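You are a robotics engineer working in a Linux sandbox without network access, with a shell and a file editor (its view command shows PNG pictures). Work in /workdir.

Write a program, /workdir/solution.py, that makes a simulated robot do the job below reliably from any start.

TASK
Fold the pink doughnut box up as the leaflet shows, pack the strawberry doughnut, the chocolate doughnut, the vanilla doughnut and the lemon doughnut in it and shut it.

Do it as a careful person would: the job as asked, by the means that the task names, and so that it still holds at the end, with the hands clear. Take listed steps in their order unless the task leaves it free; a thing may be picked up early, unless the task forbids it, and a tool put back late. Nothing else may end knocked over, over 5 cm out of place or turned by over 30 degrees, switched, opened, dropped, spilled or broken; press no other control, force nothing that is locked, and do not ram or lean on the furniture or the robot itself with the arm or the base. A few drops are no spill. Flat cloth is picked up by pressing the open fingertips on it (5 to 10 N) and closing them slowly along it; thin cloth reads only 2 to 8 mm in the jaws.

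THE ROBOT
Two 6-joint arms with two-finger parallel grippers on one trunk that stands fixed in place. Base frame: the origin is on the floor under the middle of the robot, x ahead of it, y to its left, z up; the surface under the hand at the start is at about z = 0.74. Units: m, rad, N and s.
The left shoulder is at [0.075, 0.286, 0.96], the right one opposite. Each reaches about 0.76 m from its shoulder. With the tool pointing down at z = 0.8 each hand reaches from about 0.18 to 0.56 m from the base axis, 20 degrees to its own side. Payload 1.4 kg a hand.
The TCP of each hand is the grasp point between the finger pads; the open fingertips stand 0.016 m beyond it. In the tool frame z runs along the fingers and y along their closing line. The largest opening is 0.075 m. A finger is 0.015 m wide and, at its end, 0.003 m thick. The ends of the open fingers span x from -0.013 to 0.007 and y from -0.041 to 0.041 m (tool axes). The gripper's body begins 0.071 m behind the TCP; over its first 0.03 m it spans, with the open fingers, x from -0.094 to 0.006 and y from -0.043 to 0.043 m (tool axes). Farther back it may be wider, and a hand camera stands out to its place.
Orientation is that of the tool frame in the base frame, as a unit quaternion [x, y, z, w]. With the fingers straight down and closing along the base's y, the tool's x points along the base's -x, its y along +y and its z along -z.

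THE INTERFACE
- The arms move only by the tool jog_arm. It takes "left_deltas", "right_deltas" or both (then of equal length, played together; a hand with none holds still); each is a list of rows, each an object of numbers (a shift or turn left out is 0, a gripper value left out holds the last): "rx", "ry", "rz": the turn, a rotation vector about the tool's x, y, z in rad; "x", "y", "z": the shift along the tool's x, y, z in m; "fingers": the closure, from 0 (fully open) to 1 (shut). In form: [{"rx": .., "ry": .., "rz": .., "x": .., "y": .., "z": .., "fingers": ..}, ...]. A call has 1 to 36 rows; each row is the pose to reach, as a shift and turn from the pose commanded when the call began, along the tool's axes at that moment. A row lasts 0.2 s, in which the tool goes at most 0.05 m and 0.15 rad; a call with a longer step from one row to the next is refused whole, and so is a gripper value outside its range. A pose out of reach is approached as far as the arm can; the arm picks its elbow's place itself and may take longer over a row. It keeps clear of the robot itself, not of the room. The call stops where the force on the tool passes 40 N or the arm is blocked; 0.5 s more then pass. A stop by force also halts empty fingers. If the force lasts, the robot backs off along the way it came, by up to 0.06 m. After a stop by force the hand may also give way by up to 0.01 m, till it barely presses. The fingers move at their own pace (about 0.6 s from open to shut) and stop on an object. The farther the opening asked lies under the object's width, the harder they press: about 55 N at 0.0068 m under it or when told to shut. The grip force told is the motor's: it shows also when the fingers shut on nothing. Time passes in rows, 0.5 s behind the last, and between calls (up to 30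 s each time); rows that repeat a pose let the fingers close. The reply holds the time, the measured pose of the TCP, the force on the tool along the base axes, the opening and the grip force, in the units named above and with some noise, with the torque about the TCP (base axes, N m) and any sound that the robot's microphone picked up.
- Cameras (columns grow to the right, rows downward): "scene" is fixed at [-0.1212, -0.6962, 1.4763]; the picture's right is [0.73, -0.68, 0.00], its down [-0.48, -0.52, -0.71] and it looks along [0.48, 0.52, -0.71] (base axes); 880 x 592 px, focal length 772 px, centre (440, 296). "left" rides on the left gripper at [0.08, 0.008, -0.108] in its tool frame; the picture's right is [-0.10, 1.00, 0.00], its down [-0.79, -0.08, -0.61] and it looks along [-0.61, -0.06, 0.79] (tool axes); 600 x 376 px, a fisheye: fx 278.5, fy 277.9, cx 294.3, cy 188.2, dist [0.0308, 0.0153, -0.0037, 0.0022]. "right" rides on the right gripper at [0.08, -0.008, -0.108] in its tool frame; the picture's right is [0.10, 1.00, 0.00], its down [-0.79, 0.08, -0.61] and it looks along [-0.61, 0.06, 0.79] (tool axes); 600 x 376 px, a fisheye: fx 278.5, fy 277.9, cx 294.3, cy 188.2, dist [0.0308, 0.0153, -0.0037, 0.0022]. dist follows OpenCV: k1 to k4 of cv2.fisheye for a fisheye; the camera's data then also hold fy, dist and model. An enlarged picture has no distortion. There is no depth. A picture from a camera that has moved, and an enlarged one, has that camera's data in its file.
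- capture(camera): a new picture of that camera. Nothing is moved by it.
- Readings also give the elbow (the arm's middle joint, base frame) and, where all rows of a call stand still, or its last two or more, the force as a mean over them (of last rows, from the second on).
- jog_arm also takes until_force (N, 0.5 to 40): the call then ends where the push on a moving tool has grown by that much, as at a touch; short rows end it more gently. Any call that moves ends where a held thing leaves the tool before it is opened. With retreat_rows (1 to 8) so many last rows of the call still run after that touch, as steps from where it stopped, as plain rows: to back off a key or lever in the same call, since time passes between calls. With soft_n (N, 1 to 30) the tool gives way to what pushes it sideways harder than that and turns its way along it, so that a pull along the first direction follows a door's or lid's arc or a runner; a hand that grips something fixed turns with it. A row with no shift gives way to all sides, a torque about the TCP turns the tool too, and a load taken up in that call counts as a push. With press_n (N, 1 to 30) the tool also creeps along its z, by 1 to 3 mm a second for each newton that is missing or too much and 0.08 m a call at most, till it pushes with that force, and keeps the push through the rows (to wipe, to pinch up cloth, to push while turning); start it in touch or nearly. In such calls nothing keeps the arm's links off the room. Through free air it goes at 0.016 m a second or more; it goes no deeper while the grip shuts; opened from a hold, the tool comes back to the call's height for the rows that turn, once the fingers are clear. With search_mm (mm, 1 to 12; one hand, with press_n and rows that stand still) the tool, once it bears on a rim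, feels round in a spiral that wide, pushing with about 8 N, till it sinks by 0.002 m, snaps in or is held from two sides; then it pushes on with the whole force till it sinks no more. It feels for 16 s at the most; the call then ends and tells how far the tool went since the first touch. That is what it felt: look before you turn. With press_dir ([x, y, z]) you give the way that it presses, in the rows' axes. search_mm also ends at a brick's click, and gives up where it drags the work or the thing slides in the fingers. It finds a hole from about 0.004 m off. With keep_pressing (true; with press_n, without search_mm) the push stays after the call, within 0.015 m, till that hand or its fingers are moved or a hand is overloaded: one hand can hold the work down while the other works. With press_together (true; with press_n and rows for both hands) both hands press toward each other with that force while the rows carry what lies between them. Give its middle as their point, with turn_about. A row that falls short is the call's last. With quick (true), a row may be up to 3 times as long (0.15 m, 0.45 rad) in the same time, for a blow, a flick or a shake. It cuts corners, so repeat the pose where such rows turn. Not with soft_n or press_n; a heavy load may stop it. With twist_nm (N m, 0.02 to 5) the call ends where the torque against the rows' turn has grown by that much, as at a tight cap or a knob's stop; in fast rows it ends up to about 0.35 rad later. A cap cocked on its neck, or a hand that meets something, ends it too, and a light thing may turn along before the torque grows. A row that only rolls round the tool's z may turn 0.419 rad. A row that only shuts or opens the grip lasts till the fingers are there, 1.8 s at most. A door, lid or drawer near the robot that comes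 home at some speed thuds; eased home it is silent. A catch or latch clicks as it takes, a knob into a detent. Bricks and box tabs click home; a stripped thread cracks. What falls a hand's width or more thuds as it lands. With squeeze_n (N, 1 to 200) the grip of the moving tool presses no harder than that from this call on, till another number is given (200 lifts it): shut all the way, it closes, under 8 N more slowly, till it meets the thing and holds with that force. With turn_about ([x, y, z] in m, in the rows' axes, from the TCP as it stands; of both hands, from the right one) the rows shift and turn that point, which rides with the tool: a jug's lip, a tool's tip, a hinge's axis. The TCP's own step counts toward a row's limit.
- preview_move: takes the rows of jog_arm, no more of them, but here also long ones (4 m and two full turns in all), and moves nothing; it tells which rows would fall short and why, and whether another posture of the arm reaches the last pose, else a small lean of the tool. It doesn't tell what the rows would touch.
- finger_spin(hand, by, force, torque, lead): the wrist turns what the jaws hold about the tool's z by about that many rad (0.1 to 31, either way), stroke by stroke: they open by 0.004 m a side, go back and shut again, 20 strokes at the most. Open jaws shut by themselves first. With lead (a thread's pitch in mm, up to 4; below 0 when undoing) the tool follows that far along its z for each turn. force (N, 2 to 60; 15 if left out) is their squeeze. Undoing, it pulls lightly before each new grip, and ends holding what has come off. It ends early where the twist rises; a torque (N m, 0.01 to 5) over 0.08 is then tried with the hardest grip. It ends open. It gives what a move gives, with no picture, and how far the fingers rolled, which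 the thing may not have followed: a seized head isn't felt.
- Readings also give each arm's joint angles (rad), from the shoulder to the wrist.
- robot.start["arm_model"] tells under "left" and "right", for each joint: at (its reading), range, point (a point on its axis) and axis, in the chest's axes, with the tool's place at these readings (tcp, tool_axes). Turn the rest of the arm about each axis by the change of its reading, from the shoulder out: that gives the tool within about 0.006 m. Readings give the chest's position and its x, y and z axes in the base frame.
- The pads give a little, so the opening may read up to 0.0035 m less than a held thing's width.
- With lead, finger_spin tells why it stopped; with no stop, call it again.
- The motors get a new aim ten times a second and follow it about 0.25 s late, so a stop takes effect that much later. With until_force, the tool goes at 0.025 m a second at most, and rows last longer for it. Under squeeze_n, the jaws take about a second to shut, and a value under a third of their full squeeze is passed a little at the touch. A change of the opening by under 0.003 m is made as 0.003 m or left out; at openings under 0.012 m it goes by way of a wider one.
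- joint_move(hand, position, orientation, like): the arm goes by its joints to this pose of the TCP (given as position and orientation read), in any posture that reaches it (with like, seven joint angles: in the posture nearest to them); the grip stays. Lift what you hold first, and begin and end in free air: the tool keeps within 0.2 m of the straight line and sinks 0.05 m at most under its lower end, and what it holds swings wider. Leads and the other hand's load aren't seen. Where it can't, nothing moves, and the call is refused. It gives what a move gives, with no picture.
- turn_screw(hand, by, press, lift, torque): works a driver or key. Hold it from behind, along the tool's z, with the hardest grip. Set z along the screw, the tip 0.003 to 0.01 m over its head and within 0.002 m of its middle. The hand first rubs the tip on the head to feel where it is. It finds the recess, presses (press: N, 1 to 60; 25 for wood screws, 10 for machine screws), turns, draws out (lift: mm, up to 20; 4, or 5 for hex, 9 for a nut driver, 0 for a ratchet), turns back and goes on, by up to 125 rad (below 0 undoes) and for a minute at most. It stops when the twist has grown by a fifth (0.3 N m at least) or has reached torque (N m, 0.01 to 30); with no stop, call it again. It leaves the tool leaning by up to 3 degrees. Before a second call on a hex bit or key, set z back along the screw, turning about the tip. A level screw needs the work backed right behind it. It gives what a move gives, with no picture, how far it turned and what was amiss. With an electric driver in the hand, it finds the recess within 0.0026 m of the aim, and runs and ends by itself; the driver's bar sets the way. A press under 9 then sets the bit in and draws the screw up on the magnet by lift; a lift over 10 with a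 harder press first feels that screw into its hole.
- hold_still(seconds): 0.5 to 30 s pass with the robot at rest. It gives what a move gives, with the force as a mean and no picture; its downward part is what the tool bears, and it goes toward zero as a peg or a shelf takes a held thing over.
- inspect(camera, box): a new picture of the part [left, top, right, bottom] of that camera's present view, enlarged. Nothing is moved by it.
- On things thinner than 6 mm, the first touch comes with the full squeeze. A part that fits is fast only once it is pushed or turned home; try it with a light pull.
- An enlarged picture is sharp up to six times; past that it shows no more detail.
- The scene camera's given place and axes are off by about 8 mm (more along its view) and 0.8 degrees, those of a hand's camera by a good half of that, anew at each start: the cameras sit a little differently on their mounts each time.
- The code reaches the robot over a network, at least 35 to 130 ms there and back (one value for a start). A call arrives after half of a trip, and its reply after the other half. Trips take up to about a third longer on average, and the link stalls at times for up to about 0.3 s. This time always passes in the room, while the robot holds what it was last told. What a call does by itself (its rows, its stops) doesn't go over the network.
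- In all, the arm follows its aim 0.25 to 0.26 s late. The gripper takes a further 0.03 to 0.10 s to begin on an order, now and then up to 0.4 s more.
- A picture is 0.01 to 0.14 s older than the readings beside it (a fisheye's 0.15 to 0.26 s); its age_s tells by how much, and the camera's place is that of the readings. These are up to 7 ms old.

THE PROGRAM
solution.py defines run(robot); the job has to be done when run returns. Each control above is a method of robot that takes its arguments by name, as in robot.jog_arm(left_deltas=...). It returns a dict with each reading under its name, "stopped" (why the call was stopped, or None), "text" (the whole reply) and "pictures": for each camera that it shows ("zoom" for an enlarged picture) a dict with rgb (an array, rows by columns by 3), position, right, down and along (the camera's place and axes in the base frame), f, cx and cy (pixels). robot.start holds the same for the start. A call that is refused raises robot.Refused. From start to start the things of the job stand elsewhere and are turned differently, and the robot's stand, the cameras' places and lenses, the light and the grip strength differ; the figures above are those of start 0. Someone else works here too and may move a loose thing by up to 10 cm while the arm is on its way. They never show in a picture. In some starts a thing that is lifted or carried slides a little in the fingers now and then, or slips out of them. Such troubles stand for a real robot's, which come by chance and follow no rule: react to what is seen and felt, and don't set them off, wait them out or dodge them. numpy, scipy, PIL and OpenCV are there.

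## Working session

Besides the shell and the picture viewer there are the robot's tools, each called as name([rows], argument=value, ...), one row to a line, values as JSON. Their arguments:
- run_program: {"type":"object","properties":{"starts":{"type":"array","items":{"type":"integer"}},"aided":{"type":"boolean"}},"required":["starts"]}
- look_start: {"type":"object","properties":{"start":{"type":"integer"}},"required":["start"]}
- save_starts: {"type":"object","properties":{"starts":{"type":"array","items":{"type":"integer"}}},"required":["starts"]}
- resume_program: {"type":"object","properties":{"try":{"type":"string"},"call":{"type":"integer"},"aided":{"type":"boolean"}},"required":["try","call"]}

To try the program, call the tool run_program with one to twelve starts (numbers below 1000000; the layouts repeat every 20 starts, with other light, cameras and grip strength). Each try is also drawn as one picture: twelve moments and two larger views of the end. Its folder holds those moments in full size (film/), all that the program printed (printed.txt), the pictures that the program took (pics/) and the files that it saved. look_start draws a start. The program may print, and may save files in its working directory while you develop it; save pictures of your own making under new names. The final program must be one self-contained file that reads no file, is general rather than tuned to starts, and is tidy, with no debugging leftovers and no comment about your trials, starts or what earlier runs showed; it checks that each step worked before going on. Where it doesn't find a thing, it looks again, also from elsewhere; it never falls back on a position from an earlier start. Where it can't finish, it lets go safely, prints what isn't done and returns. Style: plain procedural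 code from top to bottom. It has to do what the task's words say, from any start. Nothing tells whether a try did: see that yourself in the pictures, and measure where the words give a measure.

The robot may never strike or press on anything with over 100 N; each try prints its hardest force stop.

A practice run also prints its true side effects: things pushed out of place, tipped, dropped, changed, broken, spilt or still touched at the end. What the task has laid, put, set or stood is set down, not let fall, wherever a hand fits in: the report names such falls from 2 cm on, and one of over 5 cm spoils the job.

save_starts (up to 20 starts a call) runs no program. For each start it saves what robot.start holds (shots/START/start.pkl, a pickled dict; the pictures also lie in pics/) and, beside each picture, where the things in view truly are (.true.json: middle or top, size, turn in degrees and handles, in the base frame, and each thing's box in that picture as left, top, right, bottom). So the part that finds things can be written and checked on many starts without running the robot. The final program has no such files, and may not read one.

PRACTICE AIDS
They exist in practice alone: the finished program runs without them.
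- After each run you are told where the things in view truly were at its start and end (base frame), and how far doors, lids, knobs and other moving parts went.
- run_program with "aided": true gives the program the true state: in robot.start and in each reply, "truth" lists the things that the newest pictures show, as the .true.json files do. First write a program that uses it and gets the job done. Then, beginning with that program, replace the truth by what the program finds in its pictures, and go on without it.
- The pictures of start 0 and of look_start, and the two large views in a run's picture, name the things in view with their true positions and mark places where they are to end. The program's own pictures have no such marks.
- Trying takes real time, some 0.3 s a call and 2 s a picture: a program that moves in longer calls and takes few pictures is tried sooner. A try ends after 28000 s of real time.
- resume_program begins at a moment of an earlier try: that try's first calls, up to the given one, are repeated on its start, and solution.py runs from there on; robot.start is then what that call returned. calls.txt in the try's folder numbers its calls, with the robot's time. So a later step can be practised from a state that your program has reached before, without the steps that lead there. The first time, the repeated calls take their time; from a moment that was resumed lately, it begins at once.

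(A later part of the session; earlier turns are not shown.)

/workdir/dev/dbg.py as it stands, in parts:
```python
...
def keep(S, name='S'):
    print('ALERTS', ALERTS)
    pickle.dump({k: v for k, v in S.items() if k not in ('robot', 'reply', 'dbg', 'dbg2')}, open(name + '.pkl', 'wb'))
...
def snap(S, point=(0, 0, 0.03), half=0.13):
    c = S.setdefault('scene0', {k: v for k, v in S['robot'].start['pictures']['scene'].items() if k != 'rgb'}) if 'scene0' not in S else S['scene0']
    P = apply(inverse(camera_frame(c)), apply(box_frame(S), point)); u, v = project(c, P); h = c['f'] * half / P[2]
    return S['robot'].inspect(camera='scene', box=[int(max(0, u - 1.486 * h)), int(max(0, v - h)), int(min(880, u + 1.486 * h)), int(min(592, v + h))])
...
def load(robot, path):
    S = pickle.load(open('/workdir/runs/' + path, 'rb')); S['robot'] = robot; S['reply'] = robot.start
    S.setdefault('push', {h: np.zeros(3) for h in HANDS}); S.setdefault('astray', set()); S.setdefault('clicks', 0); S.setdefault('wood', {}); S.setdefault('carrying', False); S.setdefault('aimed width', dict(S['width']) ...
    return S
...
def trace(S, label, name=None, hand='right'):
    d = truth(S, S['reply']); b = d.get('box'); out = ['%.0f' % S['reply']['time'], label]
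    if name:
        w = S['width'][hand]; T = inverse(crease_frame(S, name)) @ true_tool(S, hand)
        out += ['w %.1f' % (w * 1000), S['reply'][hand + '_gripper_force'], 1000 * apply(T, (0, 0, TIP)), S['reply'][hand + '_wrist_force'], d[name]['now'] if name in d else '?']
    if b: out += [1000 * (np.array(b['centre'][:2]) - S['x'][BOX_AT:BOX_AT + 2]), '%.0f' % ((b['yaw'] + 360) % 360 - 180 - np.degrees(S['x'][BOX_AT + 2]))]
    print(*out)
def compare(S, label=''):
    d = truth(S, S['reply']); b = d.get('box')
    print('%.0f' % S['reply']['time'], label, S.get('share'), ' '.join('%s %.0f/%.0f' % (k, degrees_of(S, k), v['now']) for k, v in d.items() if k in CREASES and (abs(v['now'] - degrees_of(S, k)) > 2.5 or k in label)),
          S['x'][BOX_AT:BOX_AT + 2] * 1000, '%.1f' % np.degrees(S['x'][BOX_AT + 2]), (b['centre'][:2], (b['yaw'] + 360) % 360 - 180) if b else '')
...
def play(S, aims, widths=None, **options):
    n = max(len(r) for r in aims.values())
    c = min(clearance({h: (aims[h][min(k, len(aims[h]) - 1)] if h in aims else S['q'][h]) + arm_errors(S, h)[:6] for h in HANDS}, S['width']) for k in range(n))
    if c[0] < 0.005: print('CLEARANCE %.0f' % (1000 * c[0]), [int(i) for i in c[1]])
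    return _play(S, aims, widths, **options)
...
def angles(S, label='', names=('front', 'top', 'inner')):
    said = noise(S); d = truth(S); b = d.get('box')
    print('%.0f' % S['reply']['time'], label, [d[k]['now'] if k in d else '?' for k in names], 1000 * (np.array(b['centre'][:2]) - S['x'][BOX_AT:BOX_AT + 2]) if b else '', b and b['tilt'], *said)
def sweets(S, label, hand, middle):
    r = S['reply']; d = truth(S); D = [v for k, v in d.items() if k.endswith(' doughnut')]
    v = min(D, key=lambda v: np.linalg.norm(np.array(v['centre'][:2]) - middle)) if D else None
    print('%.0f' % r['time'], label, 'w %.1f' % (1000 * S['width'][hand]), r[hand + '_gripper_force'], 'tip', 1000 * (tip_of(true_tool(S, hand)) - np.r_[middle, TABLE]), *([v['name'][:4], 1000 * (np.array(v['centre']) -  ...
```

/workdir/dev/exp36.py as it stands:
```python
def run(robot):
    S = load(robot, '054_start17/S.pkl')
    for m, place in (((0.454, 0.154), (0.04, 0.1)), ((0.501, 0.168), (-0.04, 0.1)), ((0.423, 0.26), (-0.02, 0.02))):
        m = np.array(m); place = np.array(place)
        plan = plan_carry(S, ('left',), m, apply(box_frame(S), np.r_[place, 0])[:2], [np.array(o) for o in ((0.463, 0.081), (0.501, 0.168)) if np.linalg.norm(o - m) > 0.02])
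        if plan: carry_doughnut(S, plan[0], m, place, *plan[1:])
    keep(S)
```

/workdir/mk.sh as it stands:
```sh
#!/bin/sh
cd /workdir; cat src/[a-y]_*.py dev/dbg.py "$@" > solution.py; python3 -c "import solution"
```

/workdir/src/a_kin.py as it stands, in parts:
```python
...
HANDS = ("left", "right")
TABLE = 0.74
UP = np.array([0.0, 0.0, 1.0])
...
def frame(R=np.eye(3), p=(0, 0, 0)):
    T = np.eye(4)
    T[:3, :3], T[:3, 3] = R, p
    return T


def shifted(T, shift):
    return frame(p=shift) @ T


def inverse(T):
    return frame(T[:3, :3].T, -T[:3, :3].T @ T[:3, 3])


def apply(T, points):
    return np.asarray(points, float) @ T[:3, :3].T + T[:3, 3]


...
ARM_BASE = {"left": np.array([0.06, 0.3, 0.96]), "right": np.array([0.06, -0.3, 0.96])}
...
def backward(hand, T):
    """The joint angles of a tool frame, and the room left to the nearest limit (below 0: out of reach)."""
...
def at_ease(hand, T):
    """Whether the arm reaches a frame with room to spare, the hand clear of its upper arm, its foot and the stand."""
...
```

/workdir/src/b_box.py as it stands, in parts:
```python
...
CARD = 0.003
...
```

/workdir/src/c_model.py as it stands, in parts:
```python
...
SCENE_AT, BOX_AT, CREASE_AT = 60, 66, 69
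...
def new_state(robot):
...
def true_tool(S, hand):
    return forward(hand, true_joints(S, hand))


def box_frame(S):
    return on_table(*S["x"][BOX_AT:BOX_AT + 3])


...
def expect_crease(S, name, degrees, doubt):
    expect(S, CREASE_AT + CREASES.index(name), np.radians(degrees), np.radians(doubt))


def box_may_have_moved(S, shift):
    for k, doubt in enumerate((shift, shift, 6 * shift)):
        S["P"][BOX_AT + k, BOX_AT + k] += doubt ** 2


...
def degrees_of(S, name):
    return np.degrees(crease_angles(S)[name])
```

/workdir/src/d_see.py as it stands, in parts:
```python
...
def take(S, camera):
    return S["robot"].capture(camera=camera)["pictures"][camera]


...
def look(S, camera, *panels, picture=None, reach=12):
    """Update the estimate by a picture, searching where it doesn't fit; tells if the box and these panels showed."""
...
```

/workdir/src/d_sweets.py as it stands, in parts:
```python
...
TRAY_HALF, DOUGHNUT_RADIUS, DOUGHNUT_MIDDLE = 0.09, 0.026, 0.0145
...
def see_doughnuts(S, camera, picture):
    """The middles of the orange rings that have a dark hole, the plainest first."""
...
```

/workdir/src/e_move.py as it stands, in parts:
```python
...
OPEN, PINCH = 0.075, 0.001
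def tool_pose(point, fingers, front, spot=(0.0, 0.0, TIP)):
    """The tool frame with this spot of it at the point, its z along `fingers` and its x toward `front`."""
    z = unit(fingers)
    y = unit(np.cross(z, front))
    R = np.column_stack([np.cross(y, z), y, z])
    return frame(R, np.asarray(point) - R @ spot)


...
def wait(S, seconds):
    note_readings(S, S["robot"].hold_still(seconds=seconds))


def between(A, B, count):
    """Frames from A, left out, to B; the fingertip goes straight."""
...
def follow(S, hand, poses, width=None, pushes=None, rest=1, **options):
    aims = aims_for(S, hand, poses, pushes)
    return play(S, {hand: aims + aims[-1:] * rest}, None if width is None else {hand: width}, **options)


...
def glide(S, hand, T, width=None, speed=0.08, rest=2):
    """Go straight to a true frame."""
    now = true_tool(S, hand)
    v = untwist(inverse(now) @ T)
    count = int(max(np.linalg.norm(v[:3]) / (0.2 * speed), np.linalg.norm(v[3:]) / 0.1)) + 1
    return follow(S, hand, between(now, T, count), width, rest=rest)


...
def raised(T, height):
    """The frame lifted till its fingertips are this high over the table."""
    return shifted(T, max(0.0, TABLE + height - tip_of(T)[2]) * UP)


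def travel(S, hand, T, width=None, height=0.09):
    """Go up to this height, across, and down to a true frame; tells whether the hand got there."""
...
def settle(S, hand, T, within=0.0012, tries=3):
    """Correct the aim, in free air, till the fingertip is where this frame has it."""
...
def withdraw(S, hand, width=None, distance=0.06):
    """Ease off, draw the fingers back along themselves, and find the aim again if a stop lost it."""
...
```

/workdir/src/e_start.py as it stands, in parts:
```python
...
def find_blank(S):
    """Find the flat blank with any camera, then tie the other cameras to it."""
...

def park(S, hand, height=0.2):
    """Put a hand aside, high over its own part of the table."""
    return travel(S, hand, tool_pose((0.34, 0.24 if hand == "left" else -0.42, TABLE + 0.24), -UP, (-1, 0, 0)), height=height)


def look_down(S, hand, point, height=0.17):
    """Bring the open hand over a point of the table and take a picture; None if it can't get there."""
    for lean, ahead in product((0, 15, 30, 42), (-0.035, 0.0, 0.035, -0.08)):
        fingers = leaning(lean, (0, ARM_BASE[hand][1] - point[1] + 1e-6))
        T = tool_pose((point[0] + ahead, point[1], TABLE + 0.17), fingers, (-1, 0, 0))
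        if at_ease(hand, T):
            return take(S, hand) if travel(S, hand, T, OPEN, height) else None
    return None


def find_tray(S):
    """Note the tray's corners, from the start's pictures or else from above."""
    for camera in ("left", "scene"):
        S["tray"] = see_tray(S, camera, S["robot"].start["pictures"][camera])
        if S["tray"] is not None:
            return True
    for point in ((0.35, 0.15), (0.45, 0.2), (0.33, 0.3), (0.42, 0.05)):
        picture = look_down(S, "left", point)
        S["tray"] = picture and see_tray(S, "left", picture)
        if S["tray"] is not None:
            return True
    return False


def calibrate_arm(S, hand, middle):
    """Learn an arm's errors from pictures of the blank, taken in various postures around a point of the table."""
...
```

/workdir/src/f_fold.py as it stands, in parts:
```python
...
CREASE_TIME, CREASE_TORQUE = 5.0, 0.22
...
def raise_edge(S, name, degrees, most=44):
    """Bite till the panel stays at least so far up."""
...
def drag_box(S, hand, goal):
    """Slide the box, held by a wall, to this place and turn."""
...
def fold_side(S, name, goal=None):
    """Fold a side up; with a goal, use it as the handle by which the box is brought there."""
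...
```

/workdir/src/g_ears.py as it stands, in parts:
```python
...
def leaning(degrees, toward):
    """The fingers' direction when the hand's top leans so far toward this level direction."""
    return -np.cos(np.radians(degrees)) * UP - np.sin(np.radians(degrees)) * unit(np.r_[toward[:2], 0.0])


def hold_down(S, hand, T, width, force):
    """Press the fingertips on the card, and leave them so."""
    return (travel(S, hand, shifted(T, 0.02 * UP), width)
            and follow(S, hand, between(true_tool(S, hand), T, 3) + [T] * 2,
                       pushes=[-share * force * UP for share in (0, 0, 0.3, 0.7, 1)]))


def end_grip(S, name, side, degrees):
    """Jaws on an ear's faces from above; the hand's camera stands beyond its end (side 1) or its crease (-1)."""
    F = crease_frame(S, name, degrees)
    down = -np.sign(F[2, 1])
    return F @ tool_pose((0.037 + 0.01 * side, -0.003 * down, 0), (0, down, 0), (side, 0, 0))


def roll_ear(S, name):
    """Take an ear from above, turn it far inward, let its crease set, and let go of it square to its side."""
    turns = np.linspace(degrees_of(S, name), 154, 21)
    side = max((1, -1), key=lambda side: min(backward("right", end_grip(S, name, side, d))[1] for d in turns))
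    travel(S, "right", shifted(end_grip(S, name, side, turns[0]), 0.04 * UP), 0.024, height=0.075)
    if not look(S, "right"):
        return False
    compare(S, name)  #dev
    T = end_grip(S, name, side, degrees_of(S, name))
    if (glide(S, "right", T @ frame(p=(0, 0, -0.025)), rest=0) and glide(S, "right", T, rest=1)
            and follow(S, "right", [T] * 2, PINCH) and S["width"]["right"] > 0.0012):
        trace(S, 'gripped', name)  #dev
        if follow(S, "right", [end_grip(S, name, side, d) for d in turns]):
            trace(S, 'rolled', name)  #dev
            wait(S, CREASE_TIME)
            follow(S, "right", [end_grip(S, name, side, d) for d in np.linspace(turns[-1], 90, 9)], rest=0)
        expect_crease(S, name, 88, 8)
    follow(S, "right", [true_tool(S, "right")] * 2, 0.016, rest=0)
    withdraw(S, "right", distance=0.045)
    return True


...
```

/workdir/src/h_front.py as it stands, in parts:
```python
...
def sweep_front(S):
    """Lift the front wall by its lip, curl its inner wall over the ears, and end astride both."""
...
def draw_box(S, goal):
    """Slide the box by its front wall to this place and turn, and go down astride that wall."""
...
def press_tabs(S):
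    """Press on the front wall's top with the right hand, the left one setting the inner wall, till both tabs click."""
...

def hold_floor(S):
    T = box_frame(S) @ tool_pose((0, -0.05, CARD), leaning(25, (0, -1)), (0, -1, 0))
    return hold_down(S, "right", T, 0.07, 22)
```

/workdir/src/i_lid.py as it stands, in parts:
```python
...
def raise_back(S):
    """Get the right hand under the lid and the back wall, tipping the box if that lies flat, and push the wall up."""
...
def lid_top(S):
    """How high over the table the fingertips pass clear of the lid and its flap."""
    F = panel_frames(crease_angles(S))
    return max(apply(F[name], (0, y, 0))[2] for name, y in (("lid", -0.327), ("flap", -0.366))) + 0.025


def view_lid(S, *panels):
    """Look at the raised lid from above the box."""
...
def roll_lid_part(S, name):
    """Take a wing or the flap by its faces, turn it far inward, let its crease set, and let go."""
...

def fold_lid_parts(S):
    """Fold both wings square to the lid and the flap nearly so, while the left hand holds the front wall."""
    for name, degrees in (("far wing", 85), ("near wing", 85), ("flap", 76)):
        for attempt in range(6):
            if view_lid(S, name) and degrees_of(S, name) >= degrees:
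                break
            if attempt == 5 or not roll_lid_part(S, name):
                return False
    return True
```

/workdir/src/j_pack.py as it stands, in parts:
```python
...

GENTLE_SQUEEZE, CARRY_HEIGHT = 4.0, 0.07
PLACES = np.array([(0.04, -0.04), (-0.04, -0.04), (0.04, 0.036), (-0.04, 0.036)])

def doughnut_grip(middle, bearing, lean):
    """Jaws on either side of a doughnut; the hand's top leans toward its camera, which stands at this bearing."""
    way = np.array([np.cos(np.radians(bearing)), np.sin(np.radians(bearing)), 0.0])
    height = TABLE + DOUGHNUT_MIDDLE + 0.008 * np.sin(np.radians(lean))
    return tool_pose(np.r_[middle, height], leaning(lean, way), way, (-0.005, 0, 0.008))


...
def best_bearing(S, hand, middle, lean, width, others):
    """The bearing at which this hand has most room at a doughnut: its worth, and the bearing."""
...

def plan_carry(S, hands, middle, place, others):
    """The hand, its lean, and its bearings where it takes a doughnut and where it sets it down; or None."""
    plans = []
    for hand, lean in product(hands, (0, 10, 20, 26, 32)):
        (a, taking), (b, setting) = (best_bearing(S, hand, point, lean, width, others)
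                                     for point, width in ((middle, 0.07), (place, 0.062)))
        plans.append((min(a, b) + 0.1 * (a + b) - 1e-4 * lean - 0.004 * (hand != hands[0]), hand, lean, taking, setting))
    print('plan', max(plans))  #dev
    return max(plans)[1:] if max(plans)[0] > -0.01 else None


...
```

View /workdir/m.png

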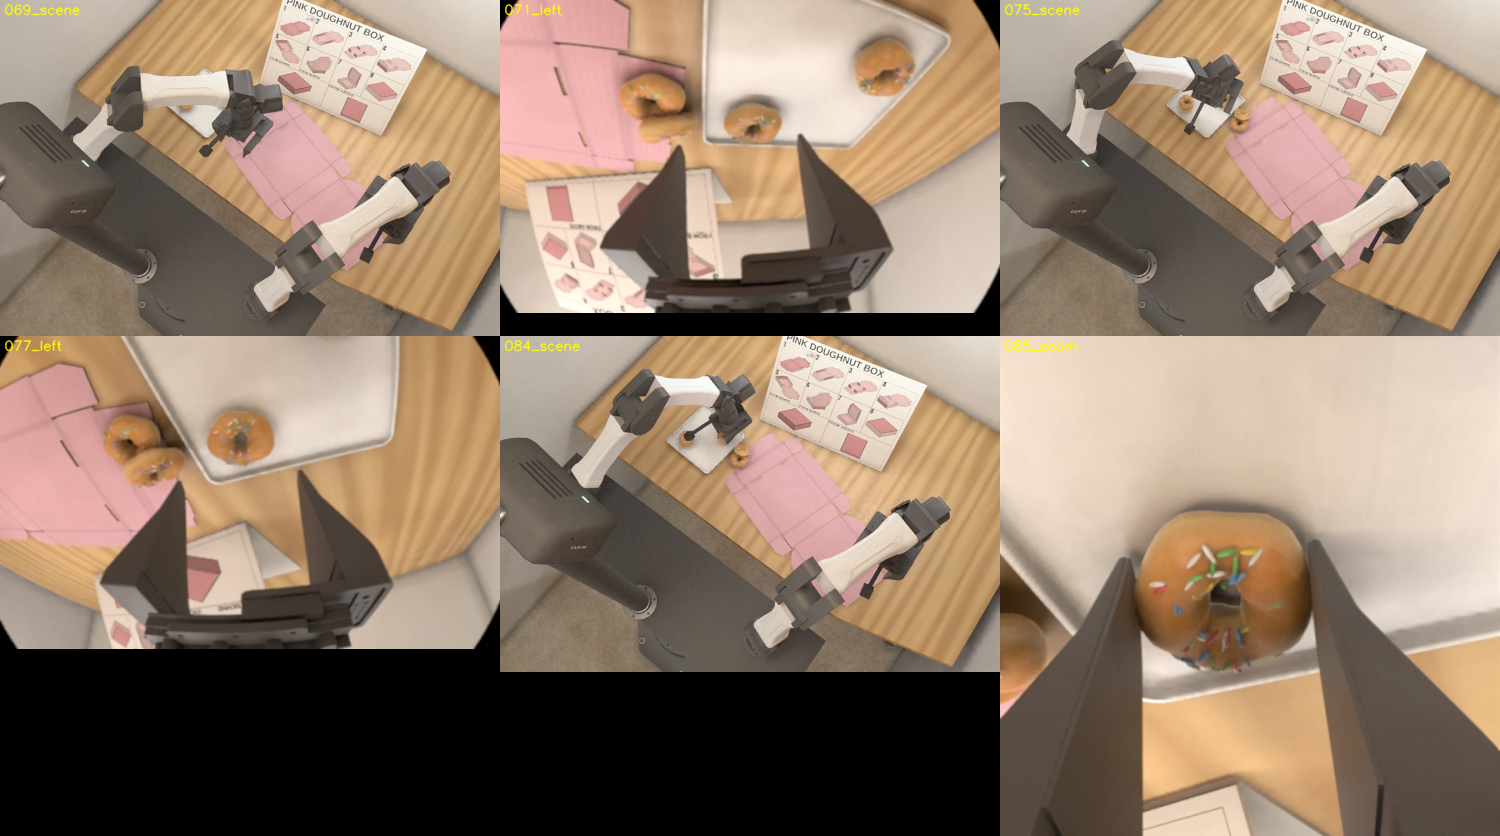

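```bash
cd /workdir && grep -h "gripped w\|down w" runs/05[456]*/printed.txt; python3 - <<'E'
import re
p='src/j_pack.py'
s=open(p).read()
s=s.replace('GENTLE_SQUEEZE, CARRY_HEIGHT = 4.0, 0.07\nPLACES = np.array([(0.04, -0.04), (-0.04, -0.04), (0.04, 0.036), (-0.04, 0.036)])',
 'GENTLE_SQUEEZE, CARRY_HEIGHT = 3.3, 0.07\nPLACES = np.array([(0.039, -0.043, 0), (-0.039, -0.043, 0), (0.039, 0.031, 0), (-0.039, 0.031, 0)])')
s=s.replace('height = TABLE + DOUGHNUT_MIDDLE + 0.008 * np.sin(np.radians(lean))','height = TABLE + DOUGHNUT_MIDDLE - 0.001 + 0.008 * np.sin(np.radians(lean))')
s=s[:s.index('def plan_carry')]+'''def plan_carry(S, middle, place, others):
    """How to bring a doughnut to a place: the plan's worth, the hand, its lean, and its bearings at both ends."""
    plans = []
    for hand, lean in product(HANDS, (0, 10, 20, 26, 32)):
        (a, taking), (b, setting) = (best_bearing(S, hand, point, lean, width, others)
                                     for point, width in ((middle, 0.07), (apply(box_frame(S), place)[:2], 0.062)))
        plans.append((min(a, b) + 0.1 * (a + b) - 1e-4 * lean - 0.008 * (hand != S["packer"]), hand, lean, taking, setting))
    return max(plans)


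def holds_doughnut(S, hand):
    return 0.038 < S["width"][hand] < 0.062


def take_doughnut(S, hand, middle, bearing, lean):
    """Look at a doughnut from close by, and close the jaws on it gently; tells whether they hold it."""
    for _ in range(3):
        if not travel(S, hand, raised(doughnut_grip(middle, bearing, lean), 0.06), OPEN, CARRY_HEIGHT):
            return False
        seen = see_doughnuts(S, hand, take(S, hand))
        before, middle = middle, min(seen, key=lambda point: np.linalg.norm(point - middle), default=None)
        if middle is None or np.linalg.norm(middle - before) > 0.03:
            return False
        if np.linalg.norm(middle - before) < 0.012:
            break
    T = doughnut_grip(middle, bearing, lean)
    glide(S, hand, raised(T, 0.034), 0.07)
    settle(S, hand, raised(T, 0.034), 0.002, 2)
    if not (glide(S, hand, T, speed=0.05) and play(S, {hand: [S["aim"][hand]] * 9}, {hand: 0.0}, squeeze_n=GENTLE_SQUEEZE)):
        return False
    sweets(S, 'gripped', hand, middle)  #dev
    return holds_doughnut(S, hand)


def set_doughnut(S, hand, place, bearing, lean):
    """Carry the held doughnut to a place of the box and lower it to the floor; tells whether it was held so far."""
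    def grip():
        return doughnut_grip(apply(box_frame(S), place)[:2], bearing, lean)

    T = true_tool(S, hand)
    if not (follow(S, hand, between(T, raised(T, CARRY_HEIGHT), 4), rest=0) and holds_doughnut(S, hand)
            and glide(S, hand, raised(grip(), CARRY_HEIGHT), speed=0.15) and holds_doughnut(S, hand)):
        return False
    box_may_have_moved(S, 0.003)
    if not look(S, hand):
        return False
    compare(S, 'over box')  #dev
    done = glide(S, hand, raised(grip(), CARRY_HEIGHT), rest=0) and glide(S, hand, shifted(grip(), -0.001 * UP), speed=0.05)
    sweets(S, 'down', hand, grip()[:2, 3])  #dev
    return done and holds_doughnut(S, hand)


def carry_doughnut(S, middle, place, hand, lean, taking, setting):
    """Bring a doughnut to its place, or else put it back; tells whether it was set down there."""
    done = False
    if take_doughnut(S, hand, middle, taking, lean):
        S["carrying"], home = True, true_tool(S, hand)
        done = set_doughnut(S, hand, place, setting, lean)
        if not done and holds_doughnut(S, hand):
            travel(S, hand, home, height=CARRY_HEIGHT)
        S["carrying"] = False
    width = min(max(S["width"][hand], 0.05) + 0.011, OPEN)
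    play(S, {hand: [S["aim"][hand]] * 4}, {hand: width})
    T = true_tool(S, hand)
    follow(S, hand, between(T, raised(T, CARRY_HEIGHT), 5), width, squeeze_n=200)
    sweets(S, 'left', hand, T[:2, 3])  #dev
    return done


def pack_with(S, hand):
    """Make this the hand that works over the tray and the box, the other one keeping aside."""
    if hand != S["packer"]:
        park(S, S["packer"], lid_top(S))
        S["packer"] = hand
        look_down(S, hand, apply(box_frame(S), (0, 0.06, 0)), lid_top(S))


def doughnuts_near(S, point):
    """The doughnuts that show from above a point of the table."""
    for hand in sorted(HANDS, key=lambda hand: hand != S["packer"]):
        if view_pose(hand, point) is not None:
            pack_with(S, hand)
            picture = look_down(S, hand, point, 0.1)
            if picture:
                return see_doughnuts(S, hand, picture), picture
    return [], None


def in_box(S, middle):
    return np.abs(apply(inverse(box_frame(S)), np.r_[middle, TABLE])[:2]).max() < 0.085


def survey(S):
    """The doughnuts in the box and those outside it; where some are missing, it looks farther afield."""
    inside = []
    for _ in range(2):
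        before = box_frame(S)[:3, 3]
        picture = doughnuts_near(S, apply(box_frame(S), (0, 0.02, 0)))[1]
        box_may_have_moved(S, 0.003)
        if picture and look(S, S["packer"], picture=picture):
            inside = [middle for middle in see_doughnuts(S, S["packer"], picture) if in_box(S, middle)]
            if np.linalg.norm(box_frame(S)[:3, 3] - before) < 0.03:
                break
    tray, outside = S["tray"].mean(axis=0), []
    gap = (tray + apply(box_frame(S), (0, 0.1, 0))[:2]) / 2
    for point in (tray, gap, tray + (0, 0.12), tray + (0.08, 0), tray - (0.1, 0), gap + (0.08, -0.08), gap - (0.1, 0.08)):
        if len(inside) + len(outside) >= len(PLACES):
            break
        outside += [middle for middle in doughnuts_near(S, point)[0] if np.linalg.norm(middle - point) < 0.16
                    and not in_box(S, middle) and all(np.linalg.norm(middle - other) > 0.035 for other in outside)]
    print('survey', np.round(1000 * np.array(inside)).tolist(), np.round(1000 * np.array(outside)).tolist())  #dev
    return inside, outside[:len(PLACES) - len(inside)]


def pack_doughnuts(S):
    """Set the doughnuts in their places, the back row first; one that slipped is taken up and set down anew."""
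    S["packer"], filled = "right", []
    pack_with(S, "left")
    for _ in range(12):
        inside, outside = survey(S)
        spots = apply(box_frame(S), PLACES)[:, :2]
        filled = [k for k in filled if any(np.linalg.norm(middle - spots[k]) < 0.02 for middle in inside)]
        if len(filled) == len(PLACES):
            return park(S, S["packer"], 0.1)
        strays = [middle for middle in inside if all(np.linalg.norm(middle - spots[k]) >= 0.02 for k in filled)]
        plans = []
        for middle in strays or outside:
            others = [other for other in inside + outside if other is not middle]
            free = [k for k, spot in enumerate(spots) if all(np.linalg.norm(other - spot) > 0.058 for other in others)]
            plans += [(plan_carry(S, middle, PLACES[k], others), k, middle) for k in free[:1]]
        if plans:
            (worth, hand, *grip), k, middle = max(plans, key=lambda plan: plan[0])
            print('plan', k, middle * 1000, '%.4f' % worth, hand, np.round(grip))  #dev
            if worth > -0.02:
                pack_with(S, hand)
                filled += [k] * carry_doughnut(S, middle, PLACES[k], hand, *grip)
    return False
'''
open(p,'w').write(s)

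p='src/e_start.py'
s=open(p).read()
a=s.index('def park'); b=s.index('def find_tray')
s=s[:a]+'''def park(S, hand, height=0.2):
    """Put a hand aside, high over its own part of the table."""
    point = (0.34, 0.24, TABLE + 0.24) if hand == "left" else (0.34, -0.44, TABLE + 0.27)
    return travel(S, hand, tool_pose(point, -UP, (-1, 0, 0)), height=height)


def view_pose(hand, point):
    """A frame from which the hand's camera looks down on a point of the table, or None."""
    for lean, ahead in product((0, 15, 30, 42), (-0.035, 0.0, 0.035, -0.08)):
        fingers = leaning(lean, (0, ARM_BASE[hand][1] - point[1] + 1e-6))
        T = tool_pose((point[0] + ahead, point[1], TABLE + 0.17), fingers, (-1, 0, 0))
        if at_ease(hand, T):
            return T
    return None


def look_down(S, hand, point, height=0.17):
    """Bring the open hand over a point of the table and take a picture; None if it can't get there."""
    T = view_pose(hand, point)
    return take(S, hand) if T is not None and travel(S, hand, T, OPEN, height) else None


'''+s[b:]
s+='''

def get_ready(S):
    """Find the blank and the tray, and learn the right arm's errors."""
    if not (find_blank(S) and find_tray(S) and park(S, "left")):
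        return False
    calibrate_arm(S, "right", np.clip(S["x"][BOX_AT:BOX_AT + 2], (0.33, -0.32), (0.42, -0.12)))
    return True
'''
open(p,'w').write(s)

p='src/f_fold.py'
s=open(p).read()
s+='''

def fold_sides(S):
    """Fold both sides up, and by the first one bring the blank square before the robot and clear of the tray."""
    x = np.clip(S["x"][BOX_AT], 0.35, 0.37)
    first, second = ("near side", "far side") if x >= 0.355 else ("far side", "near side")
    return fold_side(S, first, (x, min(-0.18, S["tray"][:, 1].min() - 0.234), 0.0)) and fold_side(S, second)
'''
open(p,'w').write(s)

p='src/g_ears.py'
s=open(p).read()
s=s[:s.index('def roll_ear')]+'''def roll_ear(S, name, side):
    """Take an ear from above, turn it far inward, let its crease set, and let go of it square to its side."""
    turns = np.linspace(degrees_of(S, name), 154, 21)
    T = end_grip(S, name, side, turns[0])
    if (glide(S, "right", T @ frame(p=(0, 0, -0.025)), rest=0) and glide(S, "right", T, rest=1)
            and follow(S, "right", [T] * 2, PINCH) and S["width"]["right"] > 0.0012):
        trace(S, 'gripped', name)  #dev
        if follow(S, "right", [end_grip(S, name, side, d) for d in turns]):
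            trace(S, 'rolled', name)  #dev
            wait(S, CREASE_TIME)
            follow(S, "right", [end_grip(S, name, side, d) for d in np.linspace(turns[-1], 90, 9)], rest=0)
        expect_crease(S, name, 88, 8)
    follow(S, "right", [true_tool(S, "right")] * 2, 0.016, rest=0)
    withdraw(S, "right", distance=0.045)


def fold_ear(S, name):
    """Roll an ear till it is seen to stay in."""
    for _ in range(5):
        now = degrees_of(S, name)
        side = max((1, -1), key=lambda side: min(backward("right", end_grip(S, name, side, d))[1]
                                                 for d in np.linspace(now, 154, 12)))
        travel(S, "right", shifted(end_grip(S, name, side, now), 0.04 * UP), 0.024, height=0.075)
        box_may_have_moved(S, 0.002)
        expect_crease(S, name, now, 8)
        seen = look(S, "right", name)
        compare(S, name)  #dev
        if not seen:
            look(S, "scene", name)
        elif degrees_of(S, name) > 76:
            return True
        else:
            roll_ear(S, name, side)
    return False


def fold_ears(S):
    """Fold the four ears in, while the left hand holds the blank by its front end."""
    park(S, "right", 0.1)
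    calibrate_arm(S, "left", S["x"][BOX_AT:BOX_AT + 2] + (0, 0.08))
    for side, x in (("far", -0.07), ("near", 0.04)):
        T = box_frame(S) @ tool_pose((x, 0.178, CARD), leaning(42, (0, 1)), (-1, 0, 0))
        if not (hold_down(S, "left", T, 0.0, 12) and fold_ear(S, side + " back ear") and fold_ear(S, side + " front ear")):
            return False
        travel(S, "right", shifted(end_grip(S, "near back ear", -1, 0), 0.04 * UP), 0.024, height=0.075)
        withdraw(S, "left")
    return park(S, "left", 0.1)
'''
open(p,'w').write(s)

p='src/h_front.py'
s=open(p).read()
s=s[:s.index('def hold_floor')]+'''def fold_front(S):
    """Raise the front wall, roll its top and inner wall in, and lock their tabs; the left hand stays on that wall."""
    def over_floor(x, z):
        return box_frame(S) @ tool_pose((x, -0.05, z), leaning(25, (0, -1)), (0, -1, 0))

    if not (raise_edge(S, "inner", 12, 30) and hold_down(S, "right", over_floor(0, CARD), 0.07, 22) and sweep_front(S)):
        return False
    withdraw(S, "right")
    travel(S, "right", over_floor(0.03, 0.08), 0.0, height=0.07)
    if not (draw_box(S, np.array([0.35, min(-0.12, S["tray"][:, 1].min() - 0.135), 0.0])) and press_tabs(S)):
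        return False
    for name, degrees, doubt in (("front", 90.3, 0.2), ("top", 88, 2), ("inner", 92, 2),
                                 ("near side", 89, 0.5), ("far side", 89, 0.5)):
        expect_crease(S, name, degrees, doubt)
    return follow(S, "left", [true_tool(S, "left")] * 4, 0.005)
'''
open(p,'w').write(s)

p='src/i_lid.py'
s=open(p).read()
s=s[:s.index('def fold_lid_parts')]+'''def fold_back(S):
    """Push the back wall up till it is seen to stay well up."""
    for _ in range(3):
        if raise_back(S) and view_lid(S, "back") and degrees_of(S, "back") > 30:
            return True
    return False


def fold_lid_parts(S):
    """Fold both wings square to the lid and the flap nearly so, while the left hand holds the front wall."""
    for name, degrees in (("far wing", 84), ("near wing", 84), ("flap", 70)):
        for attempt in range(6):
            if view_lid(S, name) and degrees_of(S, name) >= degrees:
                break
            if attempt == 5 or not roll_lid_part(S, name):
                return False
    return True


def ready_for_packing(S):
    """Set the box square, bring its back wall up again, and let go of it."""
    drag_box(S, "left", (0.355, S["x"][BOX_AT + 1], 0.0))
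    view_lid(S)
    if degrees_of(S, "back") < 34 and not fold_back(S):
        return False
    withdraw(S, "left", np.array([0.012, 0.02, 0.024, 0.024, 0.024]), 0.08)
    return True
'''
open(p,'w').write(s)

open('src/y_run.py','w').write('''

# ---------------------------------------------------------------- the job

STEPS = (("find the blank and the tray", get_ready),
         ("fold the sides up", fold_sides),
         ("fold the ears in", fold_ears),
         ("fold and lock the front wall", fold_front),
         ("fold the back wall up", fold_back),
         ("fold the lid's wings and flap in", fold_lid_parts),
         ("stand the box ready", ready_for_packing),
         ("pack the doughnuts", pack_doughnuts),
         ("shut the lid", shut_lid))


def clear_hands(S):
    """Let go of whatever is held, and take both hands up and aside."""
    for hand in HANDS[::-1]:
        withdraw(S, hand, min(S["width"][hand] + 0.016, OPEN))
        park(S, hand, max(lid_top(S), 0.12))


def run(robot):
    S = new_state(robot)
    for k, (words, step) in enumerate(STEPS):
        try:
            done = step(S)
        except robot.Refused as refusal:
            done = print("Refused:", refusal)
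        if not done:
            print("Not done:", "; ".join(words for words, _ in STEPS[k:]))
            break
    clear_hands(S)
''')

open('dev/dbg.py','a').write('''
class Counted:
    def __init__(self, robot, n=0): self.__dict__.update(r=robot, n=n)
    def __getattr__(self, name):
        f = getattr(self.r, name)
        if name in ('start', 'Refused'): return f
        def call(**k):
            self.__dict__['n'] += 1
            return f(**k)
        return call
ALL = ('near side', 'far side', 'near back ear', 'far back ear', 'near front ear', 'far front ear', 'front', 'top', 'inner', 'back', 'lid', 'near wing', 'far wing', 'flap')
def drive(robot, path=None, first=None, last=99, prepare=None):
    import traceback, time
    if path:
        S = load(robot, path); first = S['next'] if first is None else first
        S['robot'] = Counted(robot, S.get('calls', 0))
    else:
        S = new_state(robot); first = 0; S['robot'] = Counted(robot)
        S['scene0'] = {k: v for k, v in robot.start['pictures']['scene'].items() if k != 'rgb'}
    if prepare: prepare(S)
    summary = []
    for k, (words, step) in enumerate(STEPS):
        if k < first or k > last: continue
        t0 = time.process_time()
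        try: done = step(S)
        except Exception: traceback.print_exc(); print(traceback.format_exc()[-600:]); done = False
        angles(S, 'STEP %d %s' % (k, done), ALL)
        wait(S, 0.5)
        S['next'], S['calls'] = k + 1, S['robot'].n
        summary.append('%d:%s@%d/%.0fs/cpu%.0f' % (k, 'ok' if done else 'FAILED', S['calls'], S['reply']['time'], time.process_time() - t0))
        pickle.dump({k: v for k, v in S.items() if k not in ('robot', 'reply', 'dbg', 'dbg2')}, open('S%d.pkl' % (k + 1), 'wb'))
        if not done: break
    else:
        if last >= len(STEPS) - 1:
            clear_hands(S); angles(S, 'END', ALL); snap(S, (0, 0, 0.03), 0.13)
    keep(S); print(*summary)
''')
open('dev/full.py','w').write('''def run(robot):
    drive(robot)
''')
E
./mk.sh dev/full.py; python3 - <<'E'
import json,glob,pickle
for n in range(20):
    S=pickle.load(open(f'/workdir/shots/{n}/start.pkl','rb'))
    T={}
    for f in glob.glob(f'/workdir/shots/{n}/pics/*.true.json'):
        d=json.load(open(f)); 
        for t in (d if isinstance(d,list) else d.get('things',d)): T[t['name']]=t
    b=T['pink doughnut box']; tr=[v for k,v in T.items() if 'tray' in k][0]
    print(n,b['centre'][:2],round((b['yaw']+360)%360-180),tr['centre'][:2],tr['yaw'])
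E
```

```text
37 gripped w 45.8 2.3 tip [-5.   0.6  5.1] vani [ 3.2 -6.3 14. ] 1
43 down w 45.8 2.1 tip [-0.1 -0.8  6.2] vani [ 6.8 -7.9 15. ] 2
57 gripped w 47.6 2.3 tip [-4.5  1.1  6.4] choc [ 2.1 -5.7 15. ] 2
36 gripped w 45.8 2.9 tip [-5.8  1.9  5.1] vani [ 6.6 -6.5 14. ] 1
42 down w 45.8 2.4 tip [-0.7 -1.   3.8] vani [14.  -8.5 12. ] 1
56 gripped w 47.7 2.3 tip [-6.   1.5  5.5] choc [ 6.  -8.9 15. ] 2
62 down w 47.7 2.2 tip [-1.2 -1.2  5.8] choc [  8.2 -12.2  14. ] 2
57 gripped w 45.3 3.8 tip [-4.6  0.9  6.5] choc [ 2. -6. 15.] 2
65 down w 43.0 6.1 tip [-0.3  1.1  9.6] choc [ 3.4 -3.4 18. ] 17
95 gripped w 43.9 5.2 tip [-3.3  1.4  7.2] lemo [ 2.8 -4.4 15. ] 2
101 down w 43.9 6.1 tip [ 2.  -3.3  7.7] lemo [ 6.5 -9.5 15. ] 2
115 gripped w 45.1 2.7 tip [-1.1 -0.3  8.5] stra [ 3.2 -7.  15. ] 3
122 down w 45.1 2.6 tip [ 3.5 -4.6  8.8] stra [ 4.  -9.3 14. ] 3
0 [0.413, -0.238] 4 [0.385, 0.089] -81.0
1 [0.357, -0.261] 3 [0.412, 0.093] -89.0
2 [0.439, -0.141] -4 [0.438, 0.201] -94.0
3 [0.372, -0.25] -4 [0.405, 0.097] -87.0
4 [0.387, -0.168] -13 [0.454, 0.162] -96.0
5 [0.382, -0.197] -22 [0.367, 0.143] -73.0
6 [0.446, -0.261] -1 [0.464, 0.108] -108.0
7 [0.421, -0.231] -6 [0.404, 0.09] -83.0
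8 [0.226, -0.209] -10 [0.311, 0.103] -94.0
9 [0.283, -0.228] -2 [0.319, 0.098] -90.0
10 [0.305, -0.088] -21 [0.368, 0.273] -115.0
11 [0.304, -0.108] 14 [0.3, 0.195] -90.0
12 [0.474, -0.212] -3 [0.452, 0.163] -97.0
13 [0.266, -0.125] 11 [0.3, 0.245] -90.0
14 [0.433, -0.083] 22 [0.465, 0.242] -81.0
15 [0.303, -0.067] -20 [0.287, 0.248] -95.0
16 [0.403, -0.172] 9 [0.34, 0.192] -77.0
17 [0.467, -0.107] -18 [0.462, 0.21] -94.0
18 [0.374, -0.207] -3 [0.336, 0.148] -89.0
19 [0.415, -0.319] 2 [0.418, 0.041] -76.0
```

run_program(starts=[0], aided=true)

```text
start 0: the program ran to its end; ended at 218 s after 107 calls; force stops 3, the hardest at 56 N; side effects: none; picture: runs/057_start0/film.png
truly, at the start (base frame, m): pink doughnut box middle [0.413, -0.238, 0.741], turned -176.0 degrees; strawberry doughnut middle [0.336, 0.124, 0.755], turned -171.0 degrees; pink doughnut box inside top [0.413, -0.24, 0.743], turned -176.0 degrees; chocolate doughnut middle [0.35, 0.04, 0.755], turned -101.0 degrees; vanilla doughnut middle [0.421, 0.138, 0.754], turned -31.0 degrees; lemon doughnut middle [0.434, 0.054, 0.755], turned 39.0 degrees; pink doughnut box right front ear middle [0.289, -0.124, 0.741], turned to -0.0 degrees (shut 90.0, open 0.0); pink doughnut box right side middle [0.298, -0.247, 0.741], turned to 0.0 degrees (shut 90.0, open 0.0); pink doughnut box front wall middle [0.404, -0.118, 0.741], turned to -0.0 degrees (shut 90.0, open 0.0); pink doughnut box wall top middle [0.402, -0.09, 0.741], turned to 0.0 degrees (shut 90.0, open 0.0); doughnut tray middle [0.385, 0.089, 0.745], turned -81.0 degrees; pink doughnut box inner wall middle [0.4, -0.064, 0.741], turned to 0.0 degrees (shut 90.0, open 0.0); pink doughnut box left front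 ear middle [0.519, -0.108, 0.741], turned to -0.0 degrees (shut 90.0, open 0.0); pink doughnut box right back ear middle [0.307, -0.366, 0.741], turned to 0.0 degrees (shut 90.0, open 0.0); pink doughnut box left side middle [0.528, -0.23, 0.741], turned to 0.0 degrees (shut 90.0, open 0.0); pink doughnut box back wall middle [0.422, -0.359, 0.741], turned to 0.0 degrees (shut 90.0, open 0.0)
truly, at the end (base frame, m): pink doughnut box middle [0.218, -0.251, 0.742], turned 179.0 degrees; strawberry doughnut middle [0.336, 0.124, 0.755], turned -171.0 degrees; pink doughnut box inside top [0.218, -0.253, 0.743], turned 179.0 degrees; chocolate doughnut middle [0.35, 0.04, 0.755], turned -101.0 degrees; vanilla doughnut middle [0.421, 0.138, 0.754], turned -31.0 degrees; lemon doughnut middle [0.434, 0.054, 0.755], turned 39.0 degrees; pink doughnut box left side middle [0.318, -0.253, 0.764], turned to 71.2 degrees (shut 90.0, open 0.0); pink doughnut box left back ear middle [0.314, -0.374, 0.764], turned to -0.2 degrees (shut 90.0, open 0.0); pink doughnut box left front ear middle [0.321, -0.131, 0.764], turned to -0.2 degrees (shut 90.0, open 0.0); pink doughnut box back wall middle [0.215, -0.372, 0.741], turned to 0.0 degrees (shut 90.0, open 0.0); pink doughnut box front wall middle [0.221, -0.13, 0.742], turned to -0.0 degrees (shut 90.0, open 0.0); pink doughnut box wall top middle [0.222, -0.103, 0.741], turned to 0.0 degrees (shut 90.0, open 0.0); pink doughnut box right side middle [0.123, -0.248, 0.765], turned to 81.8 degrees (shut 90.0, open 0.0); pink doughnut box inner wall middle [0.223, -0.076, 0.742], turned to 0.0 degrees (shut 90.0, open 0.0); pink doughnut box right back ear middle [0.12, -0.369, 0.765], turned to -0.8 degrees (shut 90.0,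 open 0.0); pink doughnut box right front ear middle [0.126, -0.126, 0.765], turned to -0.6 degrees (shut 90.0, open 0.0)
truly, parts that move: pink doughnut box right front ear turns from 90 (shut) to 0 (open) degrees: -0 at the start, -9.5 to -0 on the way, -0.6 at the end; pink doughnut box right side turns from 90 (shut) to 0 (open) degrees: 0 at the start, 0 to 140.6 on the way, 81.8 at the end; pink doughnut box front wall turns from 90 (shut) to 0 (open) degrees: -0 at the start, -0 to 0.4 on the way, -0 at the end; pink doughnut box wall top turns from 90 (shut) to 0 (open) degrees: 0 at the start, 0 to 0.1 on the way, 0 at the end; pink doughnut box inner wall turns from 90 (shut) to 0 (open) degrees: 0 at the start, 0 to 0.1 on the way, 0 at the end; pink doughnut box left front ear turns from 90 (shut) to 0 (open) degrees: -0 at the start, -0.2 to 0.2 on the way, -0.2 at the end; pink doughnut box right back ear turns from 90 (shut) to 0 (open) degrees: 0 at the start, -9.8 to 0 on the way, -0.8 at the end; pink doughnut box left side turns from 90 (shut) to 0 (open) degrees: 0 at the start, 0 to 124.9 on the way, 71.2 at the end
 0.7, 13.4] 44.2 [-16.1  -3.2] -0
41 hover near 0.99  [ 429.6 -235.6] 4.2 ([0.413, -0.238], 4.0)
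48 shut w 44.1 16.0 [22.7  1.5  0.1] [-5.1, -0.7, 29.5] 21.5 [-16.6  -2.4] -0
50 turned 44 w 41.9 2.7 [15.   0.5 19.6] [3.1, -0.1, 13.9] 67.1 [-16.6  -2.4] -0
54 held w 41.7 2.2 [16.5  0.7 20.7] [1.4, -0.1, 13.2] 67.5 [-16.6  -2.4] -0
59 hover near 0.99  [ 430.4 -236. ] 4.0 ([0.414, -0.239], 4.0)
65 clamped w 2.1 54.8 [-9.  -0.8 15.3] [-2.0, 0.0, 1.2] 85.1 [-6.4 -2. ] -0
70 over 52 w 2.2 54.8 [-10.   -1.6   8.4] [-5.6, 0.8, 5.9] 139.5 [-14.3  -1.5] 1
90 hover near 0.99  [ 376.7 -245.8] -0.1 ([0.361, -0.249], -1.0)
93 hover near 1.00  [ 378.4 -247.3] -0.6 ([0.361, -0.249], -1.0)
105 shut w 45.4 15.7 [18.4  2.8 -0.2] [5.4, 0.1, 27.5] 0.8 [-19.4  -2.7] -0
108 turned 44 w 44.5 16.2 [16.1  4.1 20.2] [-4.1, 0.6, 20.9] 46.6 [-19.4  -2.7] -0
112 held w 44.4 15.3 [16.2  3.9 20.1] [-5.3, -0.4, 20.6] 46.8 [-19.4  -2.7] -0
119 hover near 0.99  [ 376.4 -247. ] -0.3 ([0.359, -0.25], 0.0)
126 shut w 43.0 13.8 [14.8  2.5  1. ] [7.3, 1.2, 28.7] 25.3 [-20.4  -3. ] 0
128 turned 44 w 40.7 0.8 [10.6  3.9 18.7] [-7.2, -0.2, 23.0] 73.1 [-20.4  -3. ] 0
132 held w 40.7 0.4 [11.2  3.3 18.9] [-7.1, -0.6, 21.3] 73.8 [-20.4  -3. ] 0
138 hover near 1.00  [ 372.9 -247.7] -0.0 ([0.355, -0.25], 0.0)
144 clamped w 2.1 54.6 [-10.5  -1.8   8.9] [3.3, 0.0, -0.6] 84.2 [-27.9  -6.3] 0
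154 hover search 0.99  [ 317.7 -253.4] -0.1 ([0.299, -0.256], 0.0)
157 hover near 1.00  [ 317.8 -253.9] 0.1 ([0.299, -0.256], 0.0)
163 clamped w 2.1 55.0 [-3.5  1.2  9.3] [2.4, -0.3, -0.3] 85.9 [-20.8  -2.1] -0
173 hover search 0.31 far side 86/64 [ 314.1 -253.9] 0.1 ([0.254, -0.258], 1.0)
176 hover near 1.00  [ 271.7 -256.1] 1.0 ([0.254, -0.258], 1.0)
182 clamped w 2.1 54.8 [-4.2  0.6  9.2] [3.3, 0.0, -1.4] 84.8 [-21.7  -1.9] 0
192 hover search 0.38 far side 85/65 [ 267.4 -256.2] 1.0 ([0.218, -0.251], -2.0)
195 hover near 0.98  [ 236.8 -249.2] -2.3 ([0.218, -0.251], -2.0)
201 clamped w 2.1 55.2 [-3.7  0.7 10.2] [1.9, -0.3, -0.6] 83.6 [-20.8  -1.8] 0
204 over 42 w 8.4 55.5 [-11.9   1.7  14.2] [-11.8, 7.7, 33.2] 115.6 [-28.8  -2. ] 0
217 STEP 1 False [81.8, 71.2, -0.8, -0.2, -0.6, -0.2, -0.0, 0.0, 0.0, 0.0, '?', '?', '?', '?'] [-14.8  -2. ] 0
ALERTS ['147 stopped in row 9 (right hand): the force on the tool passed its limit ', '166 stopped in row 10 (right hand): the force on the tool passed its limit', '186 stopped in row 10 (right hand): the force on the tool passed its limit']
0:ok@11/19s/cpu4 1:FAILED@107/218s/cpu7
```

```bash
cd /workdir && head -16 runs/057_start0/printed.txt; python3 - <<'E'
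import pickle,numpy as np
from solution import *
L=pickle.load(open('/workdir/runs/057_start0/log.pkl','rb'))
np.set_printoptions(precision=1,suppress=True,linewidth=200)
for e in L:
    r=e['reply']
    if r['time']<22 or 136<r['time']<155: 
        x=e['x']; q=e['q']['right']
        print('%.1f'%r['time'], np.array(r['right_position'])*1000, r['right_wrist_force'], 'err',x[30:42]*1000, 'box', x[66:69]*1000, r['stopped'] and r['stopped'][:40])
E
```

```text
8 cal right 0 True near 1.00  [ 424.1 -232.5] 4.4 ([0.413, -0.238], 4.0)
12 cal right 1 True near 0.98  [ 428.3 -236.8] 4.5 ([0.413, -0.238], 4.0)
18 cal right 3 True near 1.00  [ 429.7 -235.5] 4.4 ([0.413, -0.238], 4.0)
18 STEP 0 True [0.0, 0.0, 0.0, 0.0, -0.0, '?', -0.0, 0.0, '?', 0.0, 0.0, 0.0, '?', '?'] [-16.7  -2.5] 0
23 hover near 1.00  [ 429.1 -234.8] 4.4 ([0.413, -0.238], 4.0)
30 shut w 44.9 12.6 [24.4  1.2 -0.6] [-2.5, -1.8, 27.7] 0.0 [-15.1  -3.2] -0
32 turned 44 w 43.7 10.5 [17.9  0.8 19.9] [1.5, -0.3, 13.1] 44.1 [-15.1  -3.2] -0
36 held w 43.7 9.5 [18.6  0.6 20.7] [-0.5, 0.7, 13.4] 44.2 [-16.1  -3.2] -0
41 hover near 0.99  [ 429.6 -235.6] 4.2 ([0.413, -0.238], 4.0)
48 shut w 44.1 16.0 [22.7  1.5  0.1] [-5.1, -0.7, 29.5] 21.5 [-16.6  -2.4] -0
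50 turned 44 w 41.9 2.7 [15.   0.5 19.6] [3.1, -0.1, 13.9] 67.1 [-16.6  -2.4] -0
54 held w 41.7 2.2 [16.5  0.7 20.7] [1.4, -0.1, 13.2] 67.5 [-16.6  -2.4] -0
59 hover near 0.99  [ 430.4 -236. ] 4.0 ([0.414, -0.239], 4.0)
65 clamped w 2.1 54.8 [-9.  -0.8 15.3] [-2.0, 0.0, 1.2] 85.1 [-6.4 -2. ] -0
70 over 52 w 2.2 54.8 [-10.   -1.6   8.4] [-5.6, 0.8, 5.9] 139.5 [-14.3  -1.5] 1
90 hover near 0.99  [ 376.7 -245.8] -0.1 ([0.361, -0.249], -1.0)
5.3 [ 298.7 -147.  1012.2] [0.4, 0.3, 0.2] err [  4.6 -39.2  24.5 -70.7 -25.3 -58.7   0.9  -4.7  -0.7  -3.8  -0.6   1.7] box [ 422.1 -233.6   77.8] None
7.9 [ 408.1 -300.5  895.4] [-4.8, 1.4, 0.2] err [  4.6 -39.2  24.5 -70.7 -25.3 -58.7   0.9  -4.7  -0.7  -3.8  -0.6   1.7] box [ 422.1 -233.6   77.8] None
12.4 [ 371.9 -297.7  846.1] [2.8, -0.8, -1.4] err [  7.  -18.4   2.7 -66.5 -16.  -57.9  -1.2  -5.6  -2.1 -10.4  -5.8   0.3] box [ 424.1 -232.5   76.9] None
17.7 [ 357.7 -276.7  834.3] [0.4, 0.1, 2.2] err [  8.6 -25.8   7.2 -78.  -17.9 -55.7  -6.3   0.2  -1.2  -4.8  -6.6   3.3] box [ 428.3 -236.8   77.9] None
19.3 [ 357.  -276.8  833. ] [0.0, -0.5, 1.2] err [ 10.7 -18.5   0.4 -76.7 -17.9 -60.4  -6.4   0.5  -0.6  -2.9  -5.7   2.9] box [ 429.7 -235.5   76.3] None
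138.3 [ 469.1 -252.4  821.8] [-5.0, -0.6, 0.4] err [ 11.1 -16.1   3.2 -79.2 -19.2 -61.8  -6.6   1.   -0.7   0.4  -4.7   3.2] box [ 376.4 -247.    -6. ] None
140.4 [ 472.4 -251.5  772.8] [-4.8, -0.2, 0.5] err [ 11.2 -16.    3.2 -79.3 -19.5 -62.   -6.6   1.   -0.7   0.5  -4.6   3.2] box [ 372.9 -247.7   -0.6] None
141.8 [ 467.3 -251.9  756.3] [1.2, 1.0, 9.0] err [ 11.2 -16.    3.2 -79.3 -19.5 -62.   -6.6   1.   -0.7   0.5  -4.6   3.2] box [ 372.9 -247.7   -0.6] None
144.4 [ 439.6 -254.   766.4] [3.3, 0.0, -0.6] err [ 11.2 -16.    3.2 -79.3 -19.5 -62.   -6.6   1.   -0.7   0.5  -4.6   3.2] box [ 372.9 -247.7   -0.6] None
147.4 [ 401.  -256.7  755.5] [0.5, 1.5, 6.7] err [ 11.2 -16.    3.2 -79.3 -19.5 -62.   -6.6   1.   -0.7   0.5  -4.6   3.2] box [ 362.  -247.7   -0.6] stopped in row 9 (right hand): the force
148.9 [ 401.  -256.4  756.4] [-0.2, 0.1, 0.0] err [ 11.2 -16.    3.2 -79.3 -19.5 -62.   -6.6   1.   -0.7   0.5  -4.6   3.2] box [ 362.  -247.7   -0.6] None
150.7 [ 388.3 -255.7  816.7] [0.7, -0.2, -1.7] err [ 11.2 -16.    3.2 -79.3 -19.5 -62.   -6.6   1.   -0.7   0.5  -4.6   3.2] box [ 362.  -247.7   -0.6] None
151.5 [ 386.5 -256.5  816.1] [0.6, -0.4, -0.8] err [ 11.2 -16.    3.2 -79.3 -19.5 -62.   -6.6   1.   -0.7   0.5  -4.6   3.2] box [ 362.  -247.7   -0.6] None
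154.3 [ 454.5 -252.6  822.1] [-4.8, -0.2, 0.8] err [ 11.2 -16.    3.2 -79.3 -19.5 -62.   -6.6   1.   -0.7   0.5  -4.6   3.2] box [ 362.  -247.7   -0.6] None
```

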